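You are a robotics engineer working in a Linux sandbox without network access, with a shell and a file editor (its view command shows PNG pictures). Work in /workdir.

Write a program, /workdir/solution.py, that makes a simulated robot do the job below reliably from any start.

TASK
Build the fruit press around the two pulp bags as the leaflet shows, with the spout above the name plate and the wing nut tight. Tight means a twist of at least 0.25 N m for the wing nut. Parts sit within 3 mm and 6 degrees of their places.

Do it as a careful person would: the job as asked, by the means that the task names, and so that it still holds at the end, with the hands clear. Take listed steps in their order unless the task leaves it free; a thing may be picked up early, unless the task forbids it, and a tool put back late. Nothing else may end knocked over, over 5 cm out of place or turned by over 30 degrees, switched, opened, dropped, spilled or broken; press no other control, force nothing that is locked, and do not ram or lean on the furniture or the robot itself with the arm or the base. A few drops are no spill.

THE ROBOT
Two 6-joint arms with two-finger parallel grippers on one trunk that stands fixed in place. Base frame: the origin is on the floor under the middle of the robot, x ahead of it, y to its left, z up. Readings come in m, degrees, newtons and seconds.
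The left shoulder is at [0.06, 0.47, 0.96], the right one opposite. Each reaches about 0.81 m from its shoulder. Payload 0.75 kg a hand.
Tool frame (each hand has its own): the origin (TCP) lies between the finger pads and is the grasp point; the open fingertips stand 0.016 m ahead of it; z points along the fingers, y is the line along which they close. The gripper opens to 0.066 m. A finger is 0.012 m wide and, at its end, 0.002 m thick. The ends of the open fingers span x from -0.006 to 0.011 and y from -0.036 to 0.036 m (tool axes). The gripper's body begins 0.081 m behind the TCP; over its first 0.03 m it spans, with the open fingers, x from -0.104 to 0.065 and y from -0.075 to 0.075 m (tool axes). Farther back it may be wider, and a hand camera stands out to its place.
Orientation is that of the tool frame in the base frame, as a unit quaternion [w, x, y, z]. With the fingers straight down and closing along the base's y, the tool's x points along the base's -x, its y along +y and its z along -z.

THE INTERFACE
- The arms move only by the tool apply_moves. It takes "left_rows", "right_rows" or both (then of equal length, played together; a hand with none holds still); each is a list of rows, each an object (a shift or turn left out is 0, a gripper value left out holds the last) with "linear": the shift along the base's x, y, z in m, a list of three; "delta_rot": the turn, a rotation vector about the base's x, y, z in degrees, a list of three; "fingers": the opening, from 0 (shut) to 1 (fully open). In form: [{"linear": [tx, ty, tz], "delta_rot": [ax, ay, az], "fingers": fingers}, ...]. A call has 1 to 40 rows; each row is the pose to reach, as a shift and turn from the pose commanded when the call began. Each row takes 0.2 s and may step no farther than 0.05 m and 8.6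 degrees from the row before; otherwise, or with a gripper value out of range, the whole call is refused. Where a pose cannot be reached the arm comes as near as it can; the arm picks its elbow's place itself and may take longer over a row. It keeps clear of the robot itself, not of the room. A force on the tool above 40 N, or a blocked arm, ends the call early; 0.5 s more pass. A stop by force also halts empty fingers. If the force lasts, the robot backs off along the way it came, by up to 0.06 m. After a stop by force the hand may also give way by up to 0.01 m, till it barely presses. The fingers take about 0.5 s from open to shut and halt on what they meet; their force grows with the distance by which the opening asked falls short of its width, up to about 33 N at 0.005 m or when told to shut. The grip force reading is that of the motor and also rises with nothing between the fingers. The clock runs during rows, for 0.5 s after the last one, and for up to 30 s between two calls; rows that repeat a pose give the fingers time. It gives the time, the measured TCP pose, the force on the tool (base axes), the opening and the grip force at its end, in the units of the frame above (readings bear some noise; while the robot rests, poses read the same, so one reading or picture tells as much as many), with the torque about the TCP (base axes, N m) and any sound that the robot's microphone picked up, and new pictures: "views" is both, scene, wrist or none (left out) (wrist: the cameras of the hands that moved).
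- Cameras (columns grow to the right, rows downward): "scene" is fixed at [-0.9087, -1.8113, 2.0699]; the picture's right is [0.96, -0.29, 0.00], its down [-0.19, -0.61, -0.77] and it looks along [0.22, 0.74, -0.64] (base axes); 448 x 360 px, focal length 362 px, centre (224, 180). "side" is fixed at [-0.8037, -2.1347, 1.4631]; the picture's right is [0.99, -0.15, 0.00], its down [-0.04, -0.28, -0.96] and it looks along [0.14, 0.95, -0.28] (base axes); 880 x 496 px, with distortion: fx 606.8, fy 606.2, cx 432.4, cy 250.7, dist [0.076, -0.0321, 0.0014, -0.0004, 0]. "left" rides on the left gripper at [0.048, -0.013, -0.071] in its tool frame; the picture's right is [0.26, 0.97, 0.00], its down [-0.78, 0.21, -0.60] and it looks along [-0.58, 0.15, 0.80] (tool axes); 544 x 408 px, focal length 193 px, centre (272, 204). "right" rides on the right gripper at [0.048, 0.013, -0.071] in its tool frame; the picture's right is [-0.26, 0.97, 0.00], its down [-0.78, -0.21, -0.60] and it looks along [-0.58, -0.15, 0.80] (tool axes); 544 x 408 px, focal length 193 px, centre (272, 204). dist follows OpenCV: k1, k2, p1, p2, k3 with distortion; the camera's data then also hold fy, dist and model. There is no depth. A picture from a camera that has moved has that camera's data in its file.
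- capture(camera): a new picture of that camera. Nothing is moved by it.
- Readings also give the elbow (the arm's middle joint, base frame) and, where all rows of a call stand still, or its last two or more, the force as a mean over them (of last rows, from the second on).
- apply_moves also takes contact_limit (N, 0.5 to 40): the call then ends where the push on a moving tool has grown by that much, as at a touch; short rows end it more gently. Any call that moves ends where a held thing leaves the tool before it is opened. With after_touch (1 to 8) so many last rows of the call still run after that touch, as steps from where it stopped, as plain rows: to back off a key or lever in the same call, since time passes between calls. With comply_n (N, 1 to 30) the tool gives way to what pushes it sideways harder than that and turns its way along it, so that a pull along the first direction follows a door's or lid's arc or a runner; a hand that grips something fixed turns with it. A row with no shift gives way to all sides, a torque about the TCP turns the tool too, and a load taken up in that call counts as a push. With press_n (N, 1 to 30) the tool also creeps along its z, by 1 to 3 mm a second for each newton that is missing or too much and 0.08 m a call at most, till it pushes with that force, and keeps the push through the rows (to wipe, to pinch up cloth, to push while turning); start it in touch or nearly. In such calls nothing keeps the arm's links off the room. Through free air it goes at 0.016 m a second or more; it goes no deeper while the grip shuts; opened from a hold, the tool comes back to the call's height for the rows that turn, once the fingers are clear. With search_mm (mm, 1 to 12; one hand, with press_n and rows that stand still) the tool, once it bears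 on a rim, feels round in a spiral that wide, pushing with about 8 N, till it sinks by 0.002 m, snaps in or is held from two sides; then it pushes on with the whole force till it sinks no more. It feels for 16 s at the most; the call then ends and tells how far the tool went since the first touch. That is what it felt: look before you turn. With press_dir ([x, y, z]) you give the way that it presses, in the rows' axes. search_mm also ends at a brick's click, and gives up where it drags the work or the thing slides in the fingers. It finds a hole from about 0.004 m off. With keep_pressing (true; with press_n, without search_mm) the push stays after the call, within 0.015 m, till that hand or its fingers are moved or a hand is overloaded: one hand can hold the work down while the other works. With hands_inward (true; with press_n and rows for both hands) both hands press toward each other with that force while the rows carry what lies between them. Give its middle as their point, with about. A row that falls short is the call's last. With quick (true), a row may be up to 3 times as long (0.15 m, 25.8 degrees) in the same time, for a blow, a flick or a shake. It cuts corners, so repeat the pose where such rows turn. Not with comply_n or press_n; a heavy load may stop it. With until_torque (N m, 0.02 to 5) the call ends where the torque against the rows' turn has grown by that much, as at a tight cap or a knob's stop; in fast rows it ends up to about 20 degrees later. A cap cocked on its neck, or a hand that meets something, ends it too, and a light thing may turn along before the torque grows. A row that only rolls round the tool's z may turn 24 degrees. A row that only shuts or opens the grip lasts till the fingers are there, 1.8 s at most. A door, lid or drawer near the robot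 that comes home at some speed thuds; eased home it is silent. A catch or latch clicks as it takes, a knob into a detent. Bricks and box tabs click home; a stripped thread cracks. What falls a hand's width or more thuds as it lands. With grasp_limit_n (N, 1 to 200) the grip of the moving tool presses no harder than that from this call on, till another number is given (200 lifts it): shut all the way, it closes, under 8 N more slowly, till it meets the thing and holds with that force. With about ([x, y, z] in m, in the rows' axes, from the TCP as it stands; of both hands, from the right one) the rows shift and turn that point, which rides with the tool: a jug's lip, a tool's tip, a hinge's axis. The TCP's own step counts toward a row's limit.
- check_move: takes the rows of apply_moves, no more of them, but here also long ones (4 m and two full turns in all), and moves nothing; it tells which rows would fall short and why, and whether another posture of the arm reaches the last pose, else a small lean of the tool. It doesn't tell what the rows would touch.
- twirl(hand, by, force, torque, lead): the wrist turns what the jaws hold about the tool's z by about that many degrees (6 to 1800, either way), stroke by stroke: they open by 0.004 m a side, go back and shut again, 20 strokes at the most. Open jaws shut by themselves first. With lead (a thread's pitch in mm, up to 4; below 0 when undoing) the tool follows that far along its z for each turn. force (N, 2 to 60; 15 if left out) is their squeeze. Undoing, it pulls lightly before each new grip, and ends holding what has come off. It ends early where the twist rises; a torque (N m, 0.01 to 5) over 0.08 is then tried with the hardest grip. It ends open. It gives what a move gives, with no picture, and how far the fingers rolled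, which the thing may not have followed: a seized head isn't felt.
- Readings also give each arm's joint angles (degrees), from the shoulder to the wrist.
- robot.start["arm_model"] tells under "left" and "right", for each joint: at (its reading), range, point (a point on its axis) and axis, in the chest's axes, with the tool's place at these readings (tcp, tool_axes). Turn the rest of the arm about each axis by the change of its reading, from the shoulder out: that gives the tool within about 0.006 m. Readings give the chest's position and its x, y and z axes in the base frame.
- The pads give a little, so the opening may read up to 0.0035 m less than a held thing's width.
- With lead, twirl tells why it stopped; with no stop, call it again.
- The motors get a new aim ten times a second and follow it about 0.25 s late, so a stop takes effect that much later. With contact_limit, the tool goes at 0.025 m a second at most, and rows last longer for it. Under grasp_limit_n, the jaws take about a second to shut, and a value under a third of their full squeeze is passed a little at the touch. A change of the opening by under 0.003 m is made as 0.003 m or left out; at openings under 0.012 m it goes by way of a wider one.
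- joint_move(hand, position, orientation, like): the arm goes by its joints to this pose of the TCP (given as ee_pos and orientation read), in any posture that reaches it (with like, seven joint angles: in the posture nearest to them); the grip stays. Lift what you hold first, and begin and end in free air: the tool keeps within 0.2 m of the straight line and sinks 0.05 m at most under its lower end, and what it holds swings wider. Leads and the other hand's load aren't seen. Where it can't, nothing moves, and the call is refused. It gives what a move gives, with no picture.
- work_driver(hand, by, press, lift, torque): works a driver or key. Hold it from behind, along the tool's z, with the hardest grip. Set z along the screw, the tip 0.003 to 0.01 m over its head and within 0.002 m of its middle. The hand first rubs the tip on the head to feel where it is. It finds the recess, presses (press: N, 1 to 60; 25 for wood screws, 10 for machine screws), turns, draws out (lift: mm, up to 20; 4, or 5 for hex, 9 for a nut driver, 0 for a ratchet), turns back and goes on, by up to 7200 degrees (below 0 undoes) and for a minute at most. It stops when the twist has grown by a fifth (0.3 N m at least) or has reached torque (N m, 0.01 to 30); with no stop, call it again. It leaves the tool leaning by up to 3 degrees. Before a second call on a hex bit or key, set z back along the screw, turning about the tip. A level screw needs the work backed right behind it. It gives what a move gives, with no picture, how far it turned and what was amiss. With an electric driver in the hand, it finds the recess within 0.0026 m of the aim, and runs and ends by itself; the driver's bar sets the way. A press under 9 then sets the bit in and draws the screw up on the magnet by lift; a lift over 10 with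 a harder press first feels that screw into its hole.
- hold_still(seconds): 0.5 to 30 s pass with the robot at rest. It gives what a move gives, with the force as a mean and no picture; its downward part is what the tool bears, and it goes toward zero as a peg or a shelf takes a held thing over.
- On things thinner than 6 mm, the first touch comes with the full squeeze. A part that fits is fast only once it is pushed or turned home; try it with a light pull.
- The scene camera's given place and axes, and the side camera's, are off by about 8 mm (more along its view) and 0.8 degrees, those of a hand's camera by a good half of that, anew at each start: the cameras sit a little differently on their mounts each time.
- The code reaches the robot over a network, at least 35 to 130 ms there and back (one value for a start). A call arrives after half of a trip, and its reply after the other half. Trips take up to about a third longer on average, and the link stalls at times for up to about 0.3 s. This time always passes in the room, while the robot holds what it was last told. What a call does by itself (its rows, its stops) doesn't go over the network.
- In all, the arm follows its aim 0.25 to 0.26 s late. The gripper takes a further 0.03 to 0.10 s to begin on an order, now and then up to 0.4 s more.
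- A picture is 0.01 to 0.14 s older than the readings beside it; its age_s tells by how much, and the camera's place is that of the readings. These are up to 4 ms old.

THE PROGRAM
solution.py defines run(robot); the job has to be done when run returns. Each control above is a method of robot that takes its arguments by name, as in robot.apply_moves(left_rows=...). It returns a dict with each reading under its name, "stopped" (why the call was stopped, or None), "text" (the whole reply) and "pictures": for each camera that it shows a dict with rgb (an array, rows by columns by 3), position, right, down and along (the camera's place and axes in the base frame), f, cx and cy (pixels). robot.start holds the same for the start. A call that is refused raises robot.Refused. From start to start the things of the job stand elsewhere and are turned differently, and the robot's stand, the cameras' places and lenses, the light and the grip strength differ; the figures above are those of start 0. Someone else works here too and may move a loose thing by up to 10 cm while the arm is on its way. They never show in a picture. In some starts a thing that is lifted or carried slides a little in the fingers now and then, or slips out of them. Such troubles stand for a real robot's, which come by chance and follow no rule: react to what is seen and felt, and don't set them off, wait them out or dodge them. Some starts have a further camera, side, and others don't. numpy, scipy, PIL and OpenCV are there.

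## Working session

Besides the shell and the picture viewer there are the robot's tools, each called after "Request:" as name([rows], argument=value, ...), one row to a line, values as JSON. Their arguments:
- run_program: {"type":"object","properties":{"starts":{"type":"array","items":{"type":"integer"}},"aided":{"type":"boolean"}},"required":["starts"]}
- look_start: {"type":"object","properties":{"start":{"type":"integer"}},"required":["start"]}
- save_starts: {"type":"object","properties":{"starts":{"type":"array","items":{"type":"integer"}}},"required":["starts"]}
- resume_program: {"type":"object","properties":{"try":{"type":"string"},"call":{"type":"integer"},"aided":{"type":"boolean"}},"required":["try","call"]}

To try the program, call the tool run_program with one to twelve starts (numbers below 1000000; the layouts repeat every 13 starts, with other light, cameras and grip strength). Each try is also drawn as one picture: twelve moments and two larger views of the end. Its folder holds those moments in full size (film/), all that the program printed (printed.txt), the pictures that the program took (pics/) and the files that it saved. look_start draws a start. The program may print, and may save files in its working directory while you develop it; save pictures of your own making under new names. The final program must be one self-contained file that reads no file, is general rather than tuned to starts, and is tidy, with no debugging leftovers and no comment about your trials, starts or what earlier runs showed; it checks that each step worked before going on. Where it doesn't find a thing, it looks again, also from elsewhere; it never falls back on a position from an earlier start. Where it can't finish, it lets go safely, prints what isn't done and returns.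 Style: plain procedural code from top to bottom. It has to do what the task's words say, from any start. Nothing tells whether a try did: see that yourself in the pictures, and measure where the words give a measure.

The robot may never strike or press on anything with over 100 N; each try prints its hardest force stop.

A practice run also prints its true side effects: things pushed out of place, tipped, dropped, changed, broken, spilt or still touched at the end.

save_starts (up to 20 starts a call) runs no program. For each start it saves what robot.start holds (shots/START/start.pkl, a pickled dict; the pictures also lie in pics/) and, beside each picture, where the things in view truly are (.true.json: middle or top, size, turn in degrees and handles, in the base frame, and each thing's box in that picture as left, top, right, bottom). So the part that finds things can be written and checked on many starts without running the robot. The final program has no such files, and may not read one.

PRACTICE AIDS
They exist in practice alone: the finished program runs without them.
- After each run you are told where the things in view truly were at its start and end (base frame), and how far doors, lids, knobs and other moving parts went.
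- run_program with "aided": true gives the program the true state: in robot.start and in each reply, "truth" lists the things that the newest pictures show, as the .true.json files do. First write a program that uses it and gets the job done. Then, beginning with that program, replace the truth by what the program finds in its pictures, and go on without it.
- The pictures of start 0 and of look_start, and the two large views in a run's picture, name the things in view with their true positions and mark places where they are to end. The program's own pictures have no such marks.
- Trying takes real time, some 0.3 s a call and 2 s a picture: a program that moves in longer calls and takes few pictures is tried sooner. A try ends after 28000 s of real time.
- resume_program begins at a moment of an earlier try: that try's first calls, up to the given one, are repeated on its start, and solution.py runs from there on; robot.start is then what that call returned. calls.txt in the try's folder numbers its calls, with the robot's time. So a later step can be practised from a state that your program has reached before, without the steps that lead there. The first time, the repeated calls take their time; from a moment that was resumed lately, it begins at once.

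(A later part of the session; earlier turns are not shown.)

```bash
cd /workdir; cat src/f_calib.py src/g_plan.py
```

```text
# ---------------------------------------------------------------- calibration

ERROR_SIZES = np.tile([2, 1.5, 1.5, 5, 1.5, 3, 5, 5, 5, 0.3, 0.3, 0.3, 5, 5, 1], 2)
OVERHEAD = TABLE + 260      # the tool clears everything at this height
LOOKOUTS = {"left": [(500, 150), (430, 330), (620, 300), (450, -50), (640, 100), (330, 130), (550, 480), (230, 330),
                     (270, 500)],
            "right": [(530, -90), (430, -230), (430, -430), (580, -300), (580, -520), (310, -330), (400, 30), (400, -600),
                      (270, -130), (680, -150), (250, -590), (240, -350)]}
STANCES = [(25, 15, 60), (15, -15, 125), (35, 0, 75), (25, -20, 0), (15, 15, -65), (30, 10, -125), (35, -15, -70), (10, 0, 0)]


def vantage(hand, place, distance, lean=0, bank=0, roll=0, lowest=OVERHEAD):
    """A pose within reach from which the camera sees a place clear of the fingers."""
    axes = rz(heading(hand, place)) @ turn([bank, 0, 0]) @ leaning(0, lean, roll)
    pose = frame(place - axes @ (mount(hand)[:3, 3] + distance * np.array([-0.1, 0, 1])), axes)
    pose[2, 3] = max(pose[2, 3], lowest)
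    for _ in range(60):
        if leeway(hand, pose) > 2:
            break
        outward = 8 * np.sign(motor_angles(hand, pose)[2] - 60)
        pose = shifted(pose, rz(heading(hand, place))[:, 0] * outward)
    return pose


def view_from_above(hand, place):
    """Looks at a place on the table from clear above."""
    lean = np.interp(size(place[:2] - SHOULDER[hand][:2]), [220, 280, 480, 725], [-25, 0, 0, 35])
    rise(hand)
    move(hand, vantage(hand, np.r_[place[:2], TABLE], 330 / np.cos(np.radians(lean)), lean), opening=OPEN)
    return look(hand)


def within_reach(hand, pose):
    """A pose drawn in toward the shoulder and tilted as far as the arm's joints demand."""
    while motor_angles(hand, pose)[2] < LOWEST[2]:
        pose = shifted(pose, -3 * rz(heading(hand, apply(pose, [0, 0, -WRIST])))[:, 0])
    return true_pose(hand, motor_angles(hand, pose).clip(LOWEST, HIGHEST))


def rise(hand, height=OVERHEAD):
    if aim(hand)[2, 3] < height - 10:
        move(hand, within_reach(hand, raised(aim(hand), height - aim(hand)[2, 3])), pace=20)


def park(hand):
    rise(hand)
    move(hand, frame([380, SHOULDER[hand][1], OVERHEAD + 20], DOWN), opening=OPEN)


def use(hand):
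    """Parks the other arm."""
    if STATE["busy"] != hand:
        park(STATE["busy"])
    STATE["busy"] = hand


def mark_pose(index, values=None):
    x, y, angle = (STATE["values"] if values is None else values)[30 + 3 * index:33 + 3 * index]
    return frame([x, y, TABLE], rz(angle))


def adjust(values, sightings):
    """The calibration and the places of the landmarks that best explain the sightings."""
    def misfits(values):
        mounts = {hand: mount(hand, values) for hand in HANDS}
        rows = [values[:30] / ERROR_SIZES]
        for hand, angles, index, pose, weight in sightings:
            from_tool = frame() if index is None else inv(true_pose(hand, angles, values)) @ mark_pose(index, values)
            rows.append(weight @ gap(inv(mounts[hand]) @ from_tool, pose))
        return np.concatenate(rows)
    return least_squares(misfits, values, loss="soft_l1", f_scale=2, ftol=1e-4, max_nfev=25)


def record(view, found, index, values, twist=0):
    """Adds a sighting of a landmark, or with no index of the fingers, to the calibration, unless it is at odds with it."""
    to_camera = np.kron(np.eye(2), view["camera"][:3, :3].T)
    depth = 0.01 * np.r_[found["pose"][:3, 3] - view["camera"][:3, 3], 0, 0, 0]
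    doubt = np.linalg.inv(found["information"] + 1e-4 * np.eye(6)) + np.diag([0.2] * 3 + [0.02] * 3) + np.outer(depth, depth)
    weight = np.linalg.cholesky(np.linalg.inv(to_camera @ doubt @ to_camera.T)).T
    pose = inv(view["camera"]) @ found["pose"] @ frame(axes=rz(twist))
    sightings = STATE["sightings"] + [(view["hand"], view["angles"], index, pose, weight)]
    result = adjust(values, sightings)
    if result.cost > STATE["misfit"] + 18:
        return False
    STATE.update(sightings=sightings, values=result.x, misfit=result.cost)
    return True


def record_landmark(view, part, found, period):
    """A landmark that is not where it was counts as a new one."""
    values, pose = STATE["values"], found["pose"]
    options = [((len(values) - 30) // 3, np.r_[values, pose[:2, 3], yaw(pose)])]
    if part["name"] in STATE["marks"]:
        options.insert(0, (STATE["marks"][part["name"]], values))
    for index, start in options:
        if record(view, found, index, start, period * round((yaw(mark_pose(index, start)) - yaw(pose)) / period)):
            STATE["marks"][part["name"]] = index
            return True
    return False


def sight_fingers(views):
    """Ties the camera to the fingertips, which stand out in the median of many views."""
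    last = views[-1]
    picture = {"rgb": np.median([view["image"] for view in views], 0), "f": last["focal"],
               "cx": last["centre"][0] + 0.5, "cy": last["centre"][1] + 0.5}
    view = make_view(last["hand"], picture, last["angles"], last["opening"])
    view["blind"][1:-1, 1:-1] = False
    pieces = jaws(np.median([view["opening"] for view in views]))
    tips = shape("fingers", lumps=[(corners, ANY) for corners in pieces[:2]], solids=[c + [0, 0, 5] for c in pieces[2:]])
    record(view, fit(view, tips, view["tool"], spread(view["tool"], [2, 2, 3, 0.3, 0.3, 0.3])), None, STATE["values"])


def sight_landmarks(view):
    """Uses the base and the pan in a view for the calibration. True if one of them served."""
    served = False
    for part, period in ((BASE, 90), (PAN, 45)):
        level = 1 if any(sighting[0] == view["hand"] for sighting in STATE["sightings"]) else 3.5
        for found in detect(view, part, frame([0, 0, TABLE]), 2, level=level)[:1]:
            if found["merit"] > 0.45 and in_sight(view, part, found["pose"]) > 0.6 and record_landmark(view, part, found, period):
                served = True
                orient(view)
    view["maps"].clear()
    return served


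def in_sight(view, part, pose):
    """The share of a part that is in the picture and not behind the fingers."""
    points = np.vstack([spots for spots, _ in part["spots"]])
    return 1 - view["blind"][cells(view, project(view, apply(pose, points)))].mean()


def calibrate(hand):
    """Finds the errors of an arm's readings from views of the base and the pan. Gives these views."""
    use(hand)
    views = []
    for place in LOOKOUTS[hand]:
        view = view_from_above(hand, np.array(place))
        if sight_landmarks(view):
            views.append(view)
            break
    if not views:
        raise Mishap("neither the base nor the pan is to be seen")
    for count, (lean, bank, roll) in enumerate(STANCES * 2):
        if count >= len(STANCES) and len(views) >= len(STANCES):
            break
        places = [mark_pose(index)[:3, 3] for index in STATE["marks"].values()]
        place = min(places, key=lambda p: size(p - SHOULDER[hand]))
        move(hand, vantage(hand, place + [0, 0, 30], 320, lean, bank, roll + 15 * (count // len(STANCES))))
        view = look(hand)
        if sight_landmarks(view):
            views.append(view)
    if len(views) < 6:
        raise Mishap(f"the {hand} arm could not be calibrated")
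    sight_fingers(views)
    return views


# ---------------------------------------------------------------- room to move

HAND_BODY = shape("gripper", solids=GRIPPER)
HAND_FINGER = shape("finger", solids=FINGER)
STAND_FRONT, STAND_TOP = 175.0, 835.0       # the robot's own stand


def built():
    return [(part, STATE["press"] @ place) for part, place in STATE["built"]]


def bodies(but=None):
    """All things known, or all but the loose one at a pose."""
    return built() + [(part, pose) for part, pose in STATE["loose"] if pose is not but]


def obstacles(things):
    return np.vstack([apply(pose, part["cloud"]) for part, pose in things])


def distance(solids, points):
    return min((points @ planes[:, :3].T + planes[:, 3]).max(1).min(initial=40) for planes in solids)


def clearance(pose, opening, points, load=None):
    """How far the gripper and its load are from the table, the stand and the points. Fingers may come nearer."""
    local = apply(inv(pose), points)
    local = local[(np.abs(local + [0, 0, 60]) < [170, 130, 210]).all(1)]
    beside = distance(HAND_FINGER["solids"], np.c_[local[:, 0], np.abs(local[:, 1]) - opening / 2, local[:, 2]])
    corners = apply(pose, HAND_BODY["corners"])
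    gaps = [distance(HAND_BODY["solids"], local), beside + 8, max(2.5, 5 * beside + 2),
            corners[:, 2].min() - TABLE - 8, (corners[:, ::2] - [STAND_FRONT, STAND_TOP]).max(1).min()]
    if load:
        part, held = load
        low, high, local = part["corners"].min(0), part["corners"].max(0), apply(inv(held), local)
        gaps.append(np.maximum(low - local, local - high).max(1).min(initial=40))
    return min(gaps)


def lowest_point(pose, load):
    points = [TIP] if not load else np.vstack([TIP, apply(load[1], load[0]["corners"])])
    return apply(pose, points)[:, 2].min()


def travel(hand, goal, opening=None):
    """Goes up, across and down to a pose, on the lowest way that is clear."""
    if size(gap(goal, aim(hand)) * [1, 1, 0, 1, 1, 1]) < 20:
        move(hand, goal, pace=10, opening=opening)
        return
    arm, points, ways = STATE[hand], obstacles(bodies()), []
    for height in TABLE + np.arange(105, 260, 25):
        vias = [within_reach(hand, raised(pose, max(0, height - lowest_point(pose, arm["load"])))) for pose in (aim(hand), goal)]
        room = min(clearance(true_pose(hand, q), OPEN, points, arm["load"]) for q in route(hand, *vias, 20))
        ways.append((room, vias))
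        if room > 18:
            break
    vias = max(ways, key=lambda way: way[0])[1]
    if size(gap(vias[0], aim(hand))) > 2:
        move(hand, vias[0], pace=20)
    for pose in (vias[1], goal):
        move(hand, pose, pace=20 if arm["load"] else 30, opening=opening)


def easiest(hand, poses, grip, opening, points, lift):
    """Of several poses of a part, the one where a grip has most room, also when lifted. Gives the room and the index."""
    rooms = []
    for pose in poses:
        tool = pose @ grip
        joints = min(leeway(hand, tool), leeway(hand, raised(tool, lift)))
        free = clearance(tool, opening, points) - 5 if joints > -5 else 0
        strain = np.abs(motor_angles(hand, tool)) @ [0, 0, 0, 0.01, 0, 0.003]
        rooms.append(min(joints, free, 8) + 0.03 * min(joints, free, 25) - strain)
    return max(rooms), int(np.argmax(rooms))
```

```bash
cd /workdir; cat src/h_find.py
```

```text
# ---------------------------------------------------------------- finding things

def grip_at(point, toward, lean):
    """The tool's pose on a part with the fingertips at a point. A lean below 0 has the camera on top."""
    axes = leaning(toward + 180 * (lean < 0), lean)
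    return frame(point - axes @ TIP, axes)


def tipped(part, vector, height=None):
    """A part turned about its middle, which may also be set at another height."""
    centre = middle(part, frame())
    return frame([0, 0, height or centre[2]], turn(vector)) @ frame(-centre)


# For each part: the least merit of a true sighting, the ways it rests on the table, the poses in which it is alike,
# its width in the jaws, the slack of the open jaws, how far it must go straight up, and its grips, the best first.
# Makeshifts are grips, with their widths, that only serve to set a part up for a proper one; the first stands it up.
ON_END, ROUND = tipped(BAG, [0, 90, 0]), turned(frame())
BASE.update(opening=33,
            grips=[grip_at(rz(toward) @ [13, 0, 37.5], toward, lean) for lean in (53, -50) for toward in (270, 180)],
            spindle_grips=[grip_at(rz(toward) @ [20, 0, 58], toward, 56) for toward in (255, 240, 215, 190, 170)])
PAN.update(merit=0.38, rests=[frame()], alike=[frame()], width=5, slack=7, lift=180,
           grips=[grip_at([0, 27 * side, 20], -90 * side, lean) for lean in (-38, -45, 38, 45) for side in (-1, 1)])
BAG.update(merit=0.28, rests=[frame([0, 0, 2]), tipped(BAG, [90, 0, 0], 17)], width=29, slack=9, lift=40,
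           leanings=[tipped(BAG, [angle, 0, 0], height) for angle, height in ((65, 25), (75, 68), (15, 75))],
           alike=[frame()] + [tipped(BAG, 180 * axis) for axis in np.eye(3)],
           grips=[grip_at([-13, 0, 30], 0, lean) for lean in (-43, -52, 25, 40, 47, 55)] + [grip_at([-21, 0, 28], 0, -43)],
           makeshifts=[(grip_at([0, 3, 24], 90, lean), 56) for lean in (50, -45, 58)]
           + [(grip_at([-13, 0, 30], skew, lean), 30) for lean in (-43, 47) for skew in (-16, 16)]
           + [(ON_END @ grip_at([0, 3, 24], 90, lean), 54) for lean in (-45, 50, -65, 90)])
STAVE.update(merit=0.4, width=30, slack=7, lift=55,
             rests=[frame(), tipped(STAVE, [90, 0, 0], 5), frame([0, 0, 6]), tipped(STAVE, [0, 90, 0], 15)],
             leanings=[tipped(STAVE, [angle, 0, 0], height) for angle, height in ((90, 35), (68, 22), (40, 45), (75, 65), (20, 75))],
             alike=[frame()] + [tipped(STAVE, 180 * axis) for axis in np.eye(3)],
             grips=[grip_at([0, -1.5, 73], 90, lean) for lean in (20, 12, 28, 36)],
             makeshifts=[(grip_at([0, 1.5, 60], 90, lean), 30) for lean in (-55, 57, -45, -68, 68)]
             + [(grip_at([3, 0, 60], 0, lean), 10) for lean in (-50, 53, -65)])
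HOOP.update(merit=0.4, rests=[frame()], alike=ROUND, width=15, slack=7, lift=110,
            grips=[grip_at([52.9, 0, 9], toward, lean) for lean in (20, 30, 40) for toward in (-90, 90)])
PLATE.update(merit=0.42, rests=[frame()], alike=ROUND, width=34, slack=9, lift=110,
             grips=[grip_at([0, 0, 18], 0, lean) for lean in (0, 12, 24, 36)])
SPACER.update(merit=0.45, rests=[frame()], alike=ROUND, width=48, slack=8, lift=80,
              grips=[grip_at([0, 0, 6], 0, lean) for lean in (0, 12, 24, 36)])
WASHER.update(merit=0.42, rests=[frame()], alike=ROUND, width=38, slack=8, lift=45,
              grips=[grip_at([0, 0, 1.5 + lean / 15], 0, lean) for lean in (0, 12, 24, 36)])
NUT.update(merit=0.3, rests=[frame()], alike=turned(frame(), 2), width=24, slack=8, lift=35,
           grips=[grip_at([-TIP[0], 0, 5], 0, lean) for lean in (0, 20, 45)])
FULL_RACK.update(merit=0.5)
KIT = [PAN, BAG, BAG, *[STAVE] * 8, HOOP, PLATE, SPACER, SPACER, WASHER, NUT]


def known(part):
    return [pose for other, pose in STATE["loose"] if other is part]


def forget(*poses):
    STATE["loose"] = [thing for thing in STATE["loose"] if all(thing[1] is not pose for pose in poses)]


def clashes(part, pose):
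    """Whether a part at a pose would lie within a thing that is known."""
    centre = middle(part, pose)
    core = np.vstack([centre, *[centre + 0.5 * (apply(pose, points) - centre) for points, _ in part["spots"]]])
    return any(size(centre - middle(other, place)) < 10 or distance(other["solids"], apply(inv(place), core)) < -1
               for other, place in bodies())


def close_view(hand, place):
    """Looks at a place from near by."""
    stances = [leaning(0, lean) for lean in (0, -25, 15, 30, 45)]
    stances = [frame(-axes @ (mount(hand)[:3, 3] + [-17, 0, 170]), axes) for axes in stances]
    sides, points = turned(frame(place), 12), obstacles(bodies())
    options = [(*easiest(hand, sides, stance, OPEN, points, 0), stance) for stance in stances]
    _, index, stance = max(options, key=lambda option: min(option[0], 6))
    travel(hand, within_reach(hand, sides[index] @ stance), OPEN)
    return look(hand)


def levelled(part, pose):
    """A pose that is nearly level, made quite so."""
    axis = max(np.vstack([pose[:3, :3].T, -pose[:3, :3].T]), key=lambda axis: axis[2])
    spin, centre = np.degrees(np.cross(axis, [0, 0, 1])), middle(part, pose)
    return frame(centre, turn(spin)) @ frame(-centre) @ pose if size(spin) < (15 if part is BAG else 5) else pose


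def sight_loose(view, part, pose):
    """Measures a loose part anew near a pose. Gives its pose, or None if it is not there."""
    forget(pose)
    pose = levelled(part, pose)
    guesses = turned(pose, 8) if part is PAN else [pose, pose @ ON_END] if part is BAG and abs(pose[2, 1]) > 0.7 else [pose]
    spin = 1 if part["turns"] else 0.01
    sureness, pose = max((track(view, part, guess, bodies(), frame(middle(part, guess)), [3, 3, 1, 0.3, 0.3, 3 * spin],
                                [4, 4, 5, 10, 10, 8 * spin]) for guess in guesses), key=lambda sighting: sighting[0])
    if sureness < 1:
        return None
    STATE["loose"].append((part, pose))
    return pose


def sight_rack(view):
    """Takes note of the rack and the staves in it. A first fit may be off by one slot."""
    for found in detect(view, FULL_RACK, frame([0, 0, TABLE]), 2, built())[:1]:
        poses = [found["pose"] @ frame([shift, 0, 0]) for shift in (-52, 0, 52)]
        found = best_of(fit(view, FULL_RACK, pose, spread(pose, [2, 2, 0.7, 0.3, 0.3, 1]), built(), 500) for pose in poses)
        if found["merit"] > FULL_RACK["merit"] and in_sight(view, FULL_RACK, found["pose"]) > 0.9:
            STATE["loose"] += [(RACK, found["pose"])] + [(STAVE, found["pose"] @ slot) for slot in RACK_SLOTS]


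def finds(view, part, fallen):
    """How surely and where a view shows further parts of a kind, the surest first."""
    for other, pose in bodies():     # convex things that are known get a tint that nothing has
        if len(other["solids"]) == 1 and other is not RACK:
            cv2.fillConvexPoly(view["tints"], outline(view, apply(pose, other["corners"])), (-1, -1, 0))
    ways = [(rest, 0.4) for rest in part["rests"]] + [(rest, 6) for rest in part.get("leanings", ())]
    sightings = []
    for rest, level in ways if fallen else ways[:1]:
        for found in detect(view, part, raised(rest, TABLE), 4, built(), level):
            if abs(middle(part, found["pose"])[2] - middle(part, rest)[2] - TABLE) < 22:
                sightings.append(((1 - 0.03 * level) * found["merit"] / part["merit"], found["pose"]))
    return sorted(sightings, key=lambda sighting: -sighting[0])


def search(hand, *wanted, thorough=False):
    """Looks over the table till the wanted parts are known. A thorough search begins where something went wrong,
    also looks for fallen parts and for staves without their rack, and looks closely at each find."""
    def missing(part):
        return len(known(part)) < sum(other is part for other in wanted)

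    for place in STATE[hand]["troubles"] * thorough + LOOKOUTS[hand]:
        if not any(map(missing, wanted)):
            return
        view = view_from_above(hand, np.array(place))
        if missing(STAVE) and not thorough:
            sight_rack(view)
        for part in {part["name"]: part for part in wanted if missing(part) and (thorough or part is not STAVE)}.values():
            for sureness, pose in finds(view, part, thorough):
                if not missing(part) or sureness < 0.8 or clashes(part, pose) or apart(pose, frame(SHOULDER[hand])) > 780:
                    continue
                if sureness > 1.4 and not thorough:
                    STATE["loose"].append((part, pose))
                else:
                    sight_loose(close_view(hand, middle(part, pose)), part, pose)


def whole_press():
    """What is built so far as one part, with the edges of its firm pieces."""
    edges = [placed(part["edges"], place) for part, place in STATE["built"] if part is BASE or part is PAN or part is HOOP]
    return dict(BASE, edges=np.vstack(edges), solids=[planes @ inv(place) for part, place in STATE["built"] for planes in part["solids"]],
                spots=[(apply(place, points), tint) for part, place in STATE["built"][:2] for points, tint in part["spots"]])


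def sight_press(view, doubt=1.5):
    """Measures the place of the press anew."""
    load, press = STATE[view["hand"]]["load"], STATE["press"]
    found = fit(view, dict(whole_press(), spots=()), press, spread(press, [doubt, doubt, 0.7, 0.2, 0.2, 0.7 * doubt]),
                [(load[0], view["tool"] @ load[1])] if load else [])
    if found["sharpness"] < 0.4:
        raise Mishap("the press is not where it was")
    STATE["press"] = frame(found["pose"][:3, 3], rz(yaw(found["pose"])))


def find_press(hand):
    """Looks for the press again from above."""
    for place in [STATE["press"][:2, 3], *LOOKOUTS[hand]]:
        view, press = view_from_above(hand, np.array(place)), whole_press()
        found = fit(view, press, STATE["press"], spread(STATE["press"], [5, 5, 2, 0.5, 0.5, 7]))
        if found["sharpness"] < 0.6:
            found = best_of([found] + detect(view, dict(press, turns=4), frame([0, 0, TABLE]), 2))
        if found["sharpness"] > 0.43 and found["merit"] > 0.33:
            before = yaw(STATE["press"])
            STATE["press"] = frame([*found["pose"][:2, 3], TABLE], rz(before + wrap(yaw(found["pose"]) - before, 90)))
            return
    raise RuntimeError("the press is not to be found")


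def find_base():
    """Calibrates both arms, which also measures the base, and tells by the views on which side its name plate is."""
    def yellowness(pose):
        points, total = apply(pose, NAME_PLATE), 0
        for view in map(orient, views):
            at = cells(view, project(view, points))
            total += tint_map(view, YELLOW)[at][~view["blind"][at] & ~hidden(points, view["camera"][:3, 3], [(BASE, pose)])].sum()
        return total

    views = calibrate("left") + calibrate("right")
    if "base" not in STATE["marks"]:
        raise Mishap("the base is not to be seen")
    STATE.update(press=max(turned(mark_pose(STATE["marks"]["base"]), 4), key=yellowness), built=[(BASE, frame())])
```

```bash
cd /workdir; cat src/i_hand.py
```

```text
# ---------------------------------------------------------------- handling

def choose_grip(hand, part, poses, goals):
    """The one of the loose parts at poses, turned to face the hand, and the grip, with its width and the jaws' opening,
    that suit there and, if they can, at a goal."""
    options, points, width = [], obstacles(built()), part["width"]
    grips = [(grip, width, max(-3, easiest(hand, goals, grip, width + 4, points, part["lift"])[0])) for grip in part["grips"]]
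    grips += [(grip, width, -3) for grip, width in part.get("makeshifts", ())]
    for pose in poses:
        sides, points = [pose @ other for other in part["alike"]], obstacles(bodies(pose))
        for rank, (grip, width, at_goal) in enumerate(grips):
            for opening, drawback in ((min(OPEN, width + 2 * part["slack"]), 0.4 * rank), (width + 7, 6 + 0.4 * rank)):
                room, index = easiest(hand, sides, grip, opening, points, 40)
                ease = min(room, at_goal) + min(room, 3) - drawback - 0.004 * size(pose[:3, 3] - SHOULDER[hand])
                if room > -4:
                    options.append((ease, pose, sides[index], grip, width, opening))
    if not options:
        forget(*poses)
        raise Mishap(f"there is no room to grip the {part['name']}")
    _, pose, side, *how = max(options, key=lambda option: option[0])
    pose[:] = side
    return pose, *how


def sight_load(view, needed=True):
    """Measures how the load sits in the fingers, where it may have slid. A bag's outline tells little of its tilt."""
    arm = STATE[view["hand"]]
    part, held = arm["load"]
    about, tight, loose = (held, [0.2, 0.2, 1.2], [0.2, 0.2, 8]) if part is BAG else (frame(TIP), [0.7, 1.2, 0.7], [1, 12, 1])
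    sureness, pose = track(view, part, view["tool"] @ held, built(), view["tool"] @ about, [1.2, 0.5, 1, *tight], [6, 0.5, 6, *loose])
    if sureness > 0.5:
        arm["load"] = part, inv(view["tool"]) @ pose
    elif needed:
        raise Mishap(f"the {part['name']} is not seen in the fingers")


def close_on(hand, part, width):
    STATE[hand]["width"] = width
    if abs(fingers(hand, 0) + 1.5 - width) > 3.5:
        raise Mishap(f"the fingers missed the {part['name']}")


def pick_up(hand, part, poses, goals):
    """Takes one of the loose parts at poses, if it can in a grip that will do at one of the goals."""
    expected, grip, width, opening = choose_grip(hand, part, poses, goals)
    hover = apply(expected, part["corners"])[:, 2].max() + 18 - apply(expected @ grip, TIP)[2]
    travel(hand, raised(expected @ grip, hover), opening)
    pose = sight_loose(look(hand), part, expected)
    if pose is None or size(gap(pose @ grip, expected @ grip)) > 20:
        forget(*[other for other in known(part) if other is not pose and apart(other, expected) < 200])
        raise Mishap(f"the {part['name']} is not where it was")
    forget(pose)
    settle(hand, raised(pose @ grip, hover - 10), 1.5)
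    sink(hand, pose @ grip)
    close_on(hand, part, width)
    held = inv(tool_pose(hand)) @ pose
    STATE[hand].update(load=(part, frame([held[0, 3], inv(grip)[1, 3], held[2, 3]], inv(grip)[:3, :3])),
                       proper=any(grip is other for other in part["grips"]))
    move(hand, raised(aim(hand), 40), pace=6)
    sight_load(look(hand), STATE[hand]["proper"])
    if part is BAG and (tilt(pose) > 4 or size((grip @ STATE[hand]["load"][1])[:3, 3]) > 7):
        STATE[hand]["proper"] = False       # a bag that is not held level rocks off its place when let go


def let_go(hand, slack):
    """Opens the jaws by slack on each side and draws them off. Gives the pose at which the load was left."""
    part, held = STATE[hand]["load"]
    pose, STATE[hand]["load"] = tool_pose(hand) @ held, None
    fingers(hand, STATE[hand]["width"] + 2 * slack)
    move(hand, *[within_reach(hand, raised(aim(hand) @ frame([0, 0, -back]), up)) for back, up in ((8, 0), (15, 22))], pace=5)
    return pose


def free_spots(hand):
    """Places on the table near a hand, the one with most room around it first."""
    points = obstacles(bodies())[:, :2]
    spots = [(x, y) for x in (270, 310, 350, 400, 450) for y in (range(-320, -600, -30) if hand == "right" else range(100, 340, 30))]
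    return [frame([*spot, TABLE]) for spot in sorted(spots, key=lambda spot: -min(120, np.linalg.norm(points - spot, axis=1).min()))]


def free_seat(hand):
    """A pose on a free place of the table in which the load can be left and then be gripped better:
    upright if the present grip allows it, else lying."""
    def room(seat, better):
        now = easiest(hand, [seat], inv(held), OPEN, points, 40)[0]
        return now if now < 0 else np.clip(easiest(hand, [seat @ other for other in part["alike"][:4]], better, OPEN, points, 40)[0], 0, now)

    part, held = STATE[hand]["load"]
    points, options = obstacles(bodies()), []
    for rest, better in zip(part["rests"][:2], part["grips"][:1] + [grip for grip, _ in part.get("makeshifts", ())]):
        for spot in free_spots(hand)[:25]:
            seats = [pose @ rest @ flip for pose in turned(spot, 18) for flip in part["alike"][:2]]
            options += [(room(seat, better), seat) for seat in seats]
            ease, seat = max(options, key=lambda option: option[0])
            if ease > 3:
                return seat
    return seat


def put_down(hand):
    """Leaves the load on a free place of the table."""
    arm, seat = STATE[hand], free_seat(hand)
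    travel(hand, raised(seat @ inv(arm["load"][1]), 20))
    sight_load(look(hand), False)
    part, held = arm["load"]
    sink(hand, seat @ inv(held))
    STATE["brought"] = False
    STATE["loose"].append((part, let_go(hand, part["slack"])))


# ---------------------------------------------------------------- drawing the base near

WORKPLACE = frame([330, -118, TABLE], rz(168))      # here the right hand reaches all round the press from above


def margins(way, things):
    """How far the edge of the base stays from things at each pose of its way."""
    points = obstacles(things)
    return np.array([np.abs(apply(inv(base), points)[:, :2]).max(1).min() - 80 for base in way])


def base_way():
    """Poses of the base some 22 mm apart: straight toward the robot till it is past the rack and the pan, then to the workplace.
    The arm cannot push it across its reach, and can turn it only while it slides."""
    def cost(way):
        along, across, _ = np.abs([gap(b, a)[:3] @ rz(heading("right", a[:3, 3])) for a, b in zip(way, way[1:])]).T
        return (across - along).clip(0).sum() + sum((32 - margins(way, [thing])).clip(0).sum() for thing in large)

    start, large = STATE["press"], [thing for thing in STATE["loose"] if thing[0] is RACK or thing[0] is PAN]
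    twist, ways = gap(WORKPLACE, start)[5], []
    for ahead in np.linspace(0, gap(WORKPLACE, start)[0], 7) if apart(start, WORKPLACE) > 3 * abs(twist) else [45]:
        corners = np.array([start[:3, 3], start[:3, 3] + [ahead, 0, 0], WORKPLACE[:3, 3]])
        ends = np.r_[0, np.cumsum(np.linalg.norm(np.diff(corners, axis=0), axis=1))]
        ways.append([frame([np.interp(s, ends, c) for c in corners.T], rz(yaw(start) + twist * min(1, 1.4 * s / ends[2])))
                     for s in np.linspace(0, ends[2], int(ends[2] / 22) + 2)])
    return min(ways, key=cost)


def drawn_back(pose):
    return raised(pose @ frame([0, 0, -25]), 15)


def base_grip(hand, way):
    """The hand's poses along the next stage of a way. The square key turns the base, but holds only where a jaw pushes it;
    where there is no room for that, the spindle is gripped."""
    points = [obstacles(STATE["loose"] + [(BASE, base)]) for base in way]
    for grips, count, squareness in ((BASE["grips"], 7, 0.6), (BASE["spindle_grips"], 3, 0)):
        for grip in grips:
            poses = []
            for base, near in zip(way[:count], points):
                step = gap(base, way[len(poses) - 1])[:3] * bool(poses)
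                room, before = [easiest(hand, [base], tool, BASE["opening"], near, 10)[0] for tool in (grip, drawn_back(grip))]
                if room < 0.5 or before < 2 or abs(step @ (base @ grip)[:3, 1]) < squareness * size(step):
                    break
                poses.append(base @ grip)
            if len(poses) >= min(3, len(way)):
                note("GRIP", "sk"[count > 3] + str(int(bearing(grip[:3, 2]) % 360 + .5)), len(poses))
                return poses
    raise Mishap("the base cannot be gripped")


def haul(hand, pose):
    """Moves the tool toward a pose against the friction of the base. The soft waist needs a lead,
    and fingers that push outward need a lift or they dig in."""
    outward = rz(heading(hand, pose[:3, 3]))
    along = (gap(pose, tool_pose(hand))[:3] @ outward)[0]
    q = motor_angles(hand, shifted(pose, outward @ [np.clip(along, -33, 25) - along, 0, np.clip(0.6 * along, 0, 11)]))
    most, waist = min(6, np.degrees(55 / size(pose[:2, 3] - SHOULDER[hand][:2]))), STATE[hand]["angles"][0]
    q[0] = waist + np.clip(4 * (q[0] - waist), -most, most)
    move(hand, true_pose(hand, q), pace=10, free=False)


def draw_base(hand):
    """Slides the base, which is too heavy to lift, a stage toward the workplace."""
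    poses = base_grip(hand, base_way())
    grip = inv(STATE["press"]) @ poses[0]
    travel(hand, drawn_back(poses[0]), BASE["opening"])
    sight_press(look(hand), 3)
    settle(hand, drawn_back(STATE["press"] @ grip), 2)
    sink(hand, STATE["press"] @ grip)
    if fingers(hand, 0) < 4:
        raise Mishap("the fingers missed the base")
    for pose in poses[1:] + [shifted(poses[-1], 0.5 * gap(poses[-1], poses[-2])[:3])]:
        haul(hand, pose)
    move(hand, tool_pose(hand), pace=10, free=False)
    base = tool_pose(hand) @ inv(grip)
    STATE["press"] = frame([*base[:2, 3], TABLE], rz(yaw(base)))
    fingers(hand, BASE["opening"])
    move(hand, drawn_back(aim(hand)), pace=8)
    find_press(hand)


def bring_base_near():
    if STATE["right"]["load"]:
        put_down("right")
    for hand, wanted in (("left", (PAN, BAG, BAG, HOOP)), ("right", (SPACER, SPACER, WASHER, NUT, PLATE, STAVE))):
        use(hand)
        search(hand, *wanted)
    for _ in range(10):
        if apart(STATE["press"], WORKPLACE) < 22 and abs(gap(STATE["press"], WORKPLACE)[5]) < 7:
            return
        for part, pose in list(STATE["loose"]):
            if any(part is small for small in (PLATE, SPACER, WASHER, NUT)) and margins(base_way(), [(part, pose)]).min() < 30:
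                pick_up("right", part, [pose], turned(free_spots("right")[0]))
                put_down("right")
        draw_base("right")
        note("BASE", gap(STATE["press"], WORKPLACE))
```

```bash
cd /workdir; cat src/j_build.py src/z_run.py
```

```text
# ---------------------------------------------------------------- building

SLOTS = [frame([0, 0, DECK], rz(45 * k)) @ frame([SLOT_RADIUS, 0, SLOT_FLOOR], rz(90)) for k in (5, 6, 4, 7, 3, 0, 2, 1)]
PINCHES = [grip_at([0, 0, 77], toward, lean) for toward in (0, 180) for lean in (30, 40, 50, -30, -40, -50)]
ASIDE = 1.2 * np.array([(x, y, 0) for x, y in ((0, 0), (0, 1), (0, -1), (1, 0), (-1, 0), (1, 1), (-1, -1), (1, -1), (-1, 1))])
PITCH = 1.75
TIGHT = 0.45        # N m beyond what the freely running nut takes
TRIES = 6


def seat_pose(hand, place, height=0):
    """The tool's pose with its load that high over a place on the press."""
    return raised(STATE["press"] @ place @ inv(STATE[hand]["load"][1]), height)


def attainable(hand, place, height):
    """A height over a place, lessened as far as the arm's reach demands and the load allows."""
    while height > STATE[hand]["load"][0]["lift"] and leeway(hand, seat_pose(hand, place, height + 6)) < -2:
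        height -= 4
    return height


def fetch(hand, part, places, height):
    """Brings a part over the one of its places that suits the arm best, and gives that place.
    A part that is held in a way that does not suit is put down and taken anew."""
    use(hand)
    arm, goals = STATE[hand], [STATE["press"] @ place for place in places]
    if not arm["load"]:
        search(hand, *[other for other in KIT[len(STATE["built"]) - 1:] if other is part], thorough=True)
        if not known(part):
            raise Mishap(f"the {part['name']} is not to be found")
        if part is PAN:     # it will hide the base, so the empty hand looks from where it is to go
            travel(hand, raised(goals[0] @ choose_grip(hand, part, known(part), goals)[1], 25), OPEN)
            sight_press(look(hand), 3)
        in_the_way = [pose for pose in known(part) if size((middle(part, pose) - STATE["press"][:3, 3])[:2]) < 95]
        pick_up(hand, part, in_the_way or known(part), goals)
    for _ in range(4):
        room, index = easiest(hand, goals, inv(arm["load"][1]), part["width"] + 4, obstacles(built()), part["lift"])
        note("room", room)
        if room > -4 and arm["proper"]:
            travel(hand, seat_pose(hand, places[index], attainable(hand, places[index], height) + 6))
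            return places[index]
        put_down(hand)
        pick_up(hand, part, known(part)[-1:], goals)
    raise Mishap(f"no grip on the {part['name']} suits")


def line_up(hand, place, height, within):
    """Holds the load that high over its place, by sight of it and of the press."""
    part = STATE[hand]["load"][0]
    for _ in range(4):
        settle(hand, seat_pose(hand, place, height), within)
        view = look(hand)
        sight_load(view)
        if part is not PAN:
            sight_press(view)
        miss = gap(raised(STATE["press"] @ place, height), view["tool"] @ STATE[hand]["load"][1])
        note("miss", miss)
        if size(miss[:2]) < 1.4 * within and size(miss[2:]) < 2.5:
            break


def lower(hand, place, height):
    """Lowers the load to a height over its place. False if it catches, which a stave may show only by sliding."""
    part = STATE[hand]["load"][0]
    sink(hand, seat_pose(hand, place, height))
    if part is STAVE:
        sight_load(look(hand))
    miss = gap(tool_pose(hand) @ STATE[hand]["load"][1], raised(STATE["press"] @ place, height))
    note("down", height, miss)
    return miss[2] < (2.6 if part is STAVE and height else 4.5) and size(miss) < 8


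def work_down(hand, place, within, height, *depths):
    """Lines the load up at a height and lowers it. Where it catches, lifts it and tries a little aside."""
    for aside in ASIDE:
        line_up(hand, place @ frame(aside), attainable(hand, place, height), within)
        if all(lower(hand, place @ frame(aside), depth) for depth in depths):
            return
    raise Mishap(f"the {STATE[hand]['load'][0]['name']} does not go down")


def check_seat(hand, part, place):
    """Makes sure that a part is seen at its place. If it is seen askew near by, it counts as loose.
    Nothing but the floor holds a bag in its place."""
    goal, spin = STATE["press"] @ place, 1 if part["turns"] else 0.01
    play, shift, angle = ([3, 3, 0.3, 0.2, 0.2, 8], 2.3, 4.5) if part is BAG else ([1.4, 1.4, 1.4, 1.5, 1.5, 1.8 * spin], 3.5, 6)
    angle += 4 * (part is STAVE)
    for again in (False, True):
        view = close_view(hand, middle(part, goal) + [0, 0, 30]) if again else look(hand)
        sureness, pose = track(view, part, goal, built(), None, play, [5, 5, 5, 9, 9, 10 * spin])
        miss = gap(pose, goal)
        note("SITS", part["name"], sureness, miss)
        clear_view = again or part is not BAG or tilt(view["camera"]) > 115
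        if clear_view and sureness > 0.75 and size(miss[:2]) < shift and abs(miss[2]) < 5 and size(miss[3:]) < angle:
            return
    sight_loose(view, part, pose)
    raise Mishap(f"the {part['name']} does not sit at its place")


def build_in(hand, part, place, *stages):
    """Builds a part in. Each stage tells how closely and how high it is lined up, and to which heights it is then lowered.
    A part that was lost over its place may have dropped into it."""
    if STATE[hand]["load"] or not STATE["brought"]:
        place = fetch(hand, part, [place] if part is STAVE else [place @ other for other in part["alike"]], stages[0][1])
        STATE["brought"] = True
        for stage in stages:
            work_down(hand, place, *stage)
        let_go(hand, 3.5)
    STATE["brought"] = False
    check_seat(hand, part, place)
    STATE["built"].append((part, place))


def set_stave(slot):
    """Lines a stave up above its neighbours and then above its slot."""
    build_in("right", STAVE, slot, (1.2, 92), (0.5, 16, 6, 0))


def true_up_staves(hand):
    """Pinches any stave upright that has been left leaning in its slot."""
    for _ in SLOTS:
        view = view_from_above(hand, STATE["press"][:3, 3])
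        sight_press(view, 4)
        things = built()
        leans = [tilt(fit(view, STAVE, goal, spread(goal, [0.5, 0.3, 0.7, 4, 0.3, 0.7], goal),
                          [thing for thing in things if thing[1] is not goal])["pose"]) for _, goal in things[-len(SLOTS):]]
        note("LEANS", np.array(leans))
        if max(leans) < 3:
            return
        pinches = [SLOTS[np.argmax(leans)] @ pinch for pinch in PINCHES]
        pinch = pinches[easiest(hand, [STATE["press"] @ pinch for pinch in pinches], frame(), 38, obstacles(things), 25)[1]]
        travel(hand, raised(STATE["press"] @ pinch, 25), 38)
        sight_press(look(hand), 3)
        settle(hand, raised(STATE["press"] @ pinch, 18))
        sink(hand, STATE["press"] @ pinch)
        fingers(hand, 13)
        fingers(hand, 38)
        move(hand, raised(aim(hand), 25), pace=6)
    raise RuntimeError("a stave keeps leaning")


def thread_on(part, level):
    """Slides a part down the spindle to a level on the press."""
    over = SPINDLE_TOP - level + 5
    build_in("right", part, frame([0, 0, level]), (0.8, over, over - 13, 0))


def sight_nut(hand):
    """Measures the level and the turn of the nut on the spindle."""
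    view = look(hand)
    sight_press(view)
    *below, (_, guess) = built()
    found = fit(view, NUT, guess, spread(guess, [1, 1, 1.5, 1.5, 1.5, 30]), below)
    place = inv(STATE["press"]) @ found["pose"]
    note("NUT", found["merit"], place[:3, 3], tilt(place), yaw(place))
    if found["merit"] < NUT["merit"] or tilt(place) > 6:
        raise Mishap("the wing nut is not seen upright on the spindle")
    STATE["built"][-1] = NUT, frame([0, 0, place[2, 3]], rz(yaw(place)))


def grip_nut(hand):
    """Rolls the open jaws back round the wings and grips the hub between them."""
    def grip():
        sides = [pose @ NUT["grips"][0] for pose in turned(built()[-1][1], 2)]
        return min(sides, key=lambda pose: abs(motor_angles(hand, pose)[5] + 75))

    fingers(hand, OPEN)
    if apart(aim(hand), grip()) > 4:
        travel(hand, raised(grip(), 35))
        sight_nut(hand)
    move(hand, grip(), pace=6)
    sight_nut(hand)
    settle(hand, grip())
    close_on(hand, NUT, NUT["width"])


def turn_nut(hand, angle, **options):
    """Turns the gripped nut down its thread. False if the torque asked for ended that."""
    axis, start, before = STATE["press"], aim(hand), STATE[hand]["angles"][5]
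    screws = [axis @ frame([0, 0, -1.5 * PITCH * a / 360], rz(-a)) @ inv(axis) for a in np.linspace(0, angle, int(angle / 7) + 3)[1:]]
    free = send(hand, [motor_angles(hand, screw @ start) for screw in screws], **options)
    STATE["built"][-1] = NUT, STATE["built"][-1][1] @ frame(axes=rz(before - STATE[hand]["angles"][5]))
    return free


def tighten_nut(hand):
    """Runs the nut down in half turns. Once it bears, goes on in small steps till it is tight."""
    arm, idle = STATE[hand], []
    for _ in range(30):
        grip_nut(hand)
        if turn_nut(hand, 160 - arm["aim"][5], until_torque=0.15):
            idle.append(STATE["reply"][hand + "_ft_torque"][2])
            continue
        while arm["aim"][5] < 160:
            turn_nut(hand, 3)
            note("TWIST", STATE["reply"][hand + "_ft_torque"][2], np.median(idle or [0.15]))
            if STATE["reply"][hand + "_ft_torque"][2] > np.median(idle or [0.15]) + TIGHT:
                fingers(hand, OPEN)
                sight_nut(hand)
                if STATE["built"][-1][1][2, 3] > STATE["built"][-2][1][2, 3] + 12:
                    raise RuntimeError("the wing nut is stuck above the washer")
                return
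    raise RuntimeError("the wing nut does not get tight")


def let_off(unload):
    """Gets the hand off whatever it touches. With unload, it puts down what it holds."""
    hand = STATE["busy"]
    arm = STATE[hand]
    arm["troubles"] = [aim(hand)[:2, 3]] + [place for place in arm["troubles"][:3] if size(place - aim(hand)[:2, 3]) > 60]
    if arm["load"] and fingers(hand, 0) < max(1, arm["width"] - 12):
        arm["load"] = None
    if not arm["load"]:
        fingers(hand, arm["opening"] + 8)
    rise(hand, min(aim(hand)[2, 3] + 25, OVERHEAD + 20))
    if arm["load"] and unload:
        put_down(hand)


def persist(step, *arguments):
    """Does a step, trying again after a mishap; every other time a load is put down and taken anew."""
    for attempt in range(TRIES):
        try:
            if attempt:
                let_off(attempt % 2 == 0)
                if STATE["built"] and not STATE[STATE["busy"]]["load"]:
                    find_press(STATE["busy"])
            return step(*arguments)
        except (Mishap, STATE["robot"].Refused) as mishap:
            trouble = str(mishap)
            note("MISHAP", trouble)
    raise RuntimeError(trouble)


STEPS = [("calibration", find_base),
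         ("base", bring_base_near),
         ("pan", build_in, "left", PAN, frame([0, 0, DECK]), (0.8, SPINDLE_TOP - DECK + 6, SPINDLE_TOP - DECK - 8), (0.8, 21, 9, 0)),
         *[("pulp bag", build_in, "left", BAG, frame([x, 0, DECK + FLOOR], rz(90)), (0.8, 13, 0.5)) for x in (-22.5, 22.5)],
         *[("stave", set_stave, slot) for slot in SLOTS],
         ("check of the staves", true_up_staves, "right"),
         ("hoop", build_in, "left", HOOP, frame([0, 0, 107.5]), (0.8, 24, 6)),
         *[(part["name"], thread_on, part, level) for part, level in ((PLATE, 102), (SPACER, 132), (SPACER, 150), (WASHER, 168), (NUT, 188))],
         ("tightening", tighten_nut, "right")]


# ---------------------------------------------------------------- the job

def begin(robot):
    STATE.update(robot=robot, left={}, right={}, values=np.zeros(30), sightings=[], marks={}, misfit=0.0,
                 loose=[], built=[], press=frame(), busy="right", brought=False, step=0)
    take_readings(robot.start)
    for hand in HANDS:
        angles = STATE[hand]["angles"]
        STATE[hand].update(load=None, troubles=[], aim=angles, command=links(hand, angles - sag(hand, angles))[0])


def leave():
    """Puts down what is held and takes the hand clear."""
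    for _ in range(3):
        try:
            let_off(True)
            return park(STATE["busy"])
        except (Mishap, STATE["robot"].Refused) as mishap:
            print(f"Trouble in getting clear: {mishap}.")


def run(robot):
    begin(robot)
    try:
        while STATE["step"] < len(STEPS):
            note("STEP", STATE["step"], STEPS[STATE["step"]][0], STATE["reply"]["time"])
            persist(*STEPS[STATE["step"]][1:])
            STATE["step"] += 1
        print("The press is built and the wing nut is tight.")
    except RuntimeError as trouble:
        print(f"Gave up, as {trouble}. Not done: {', '.join(step[0] for step in STEPS[STATE['step']:])}.")
    leave()
```

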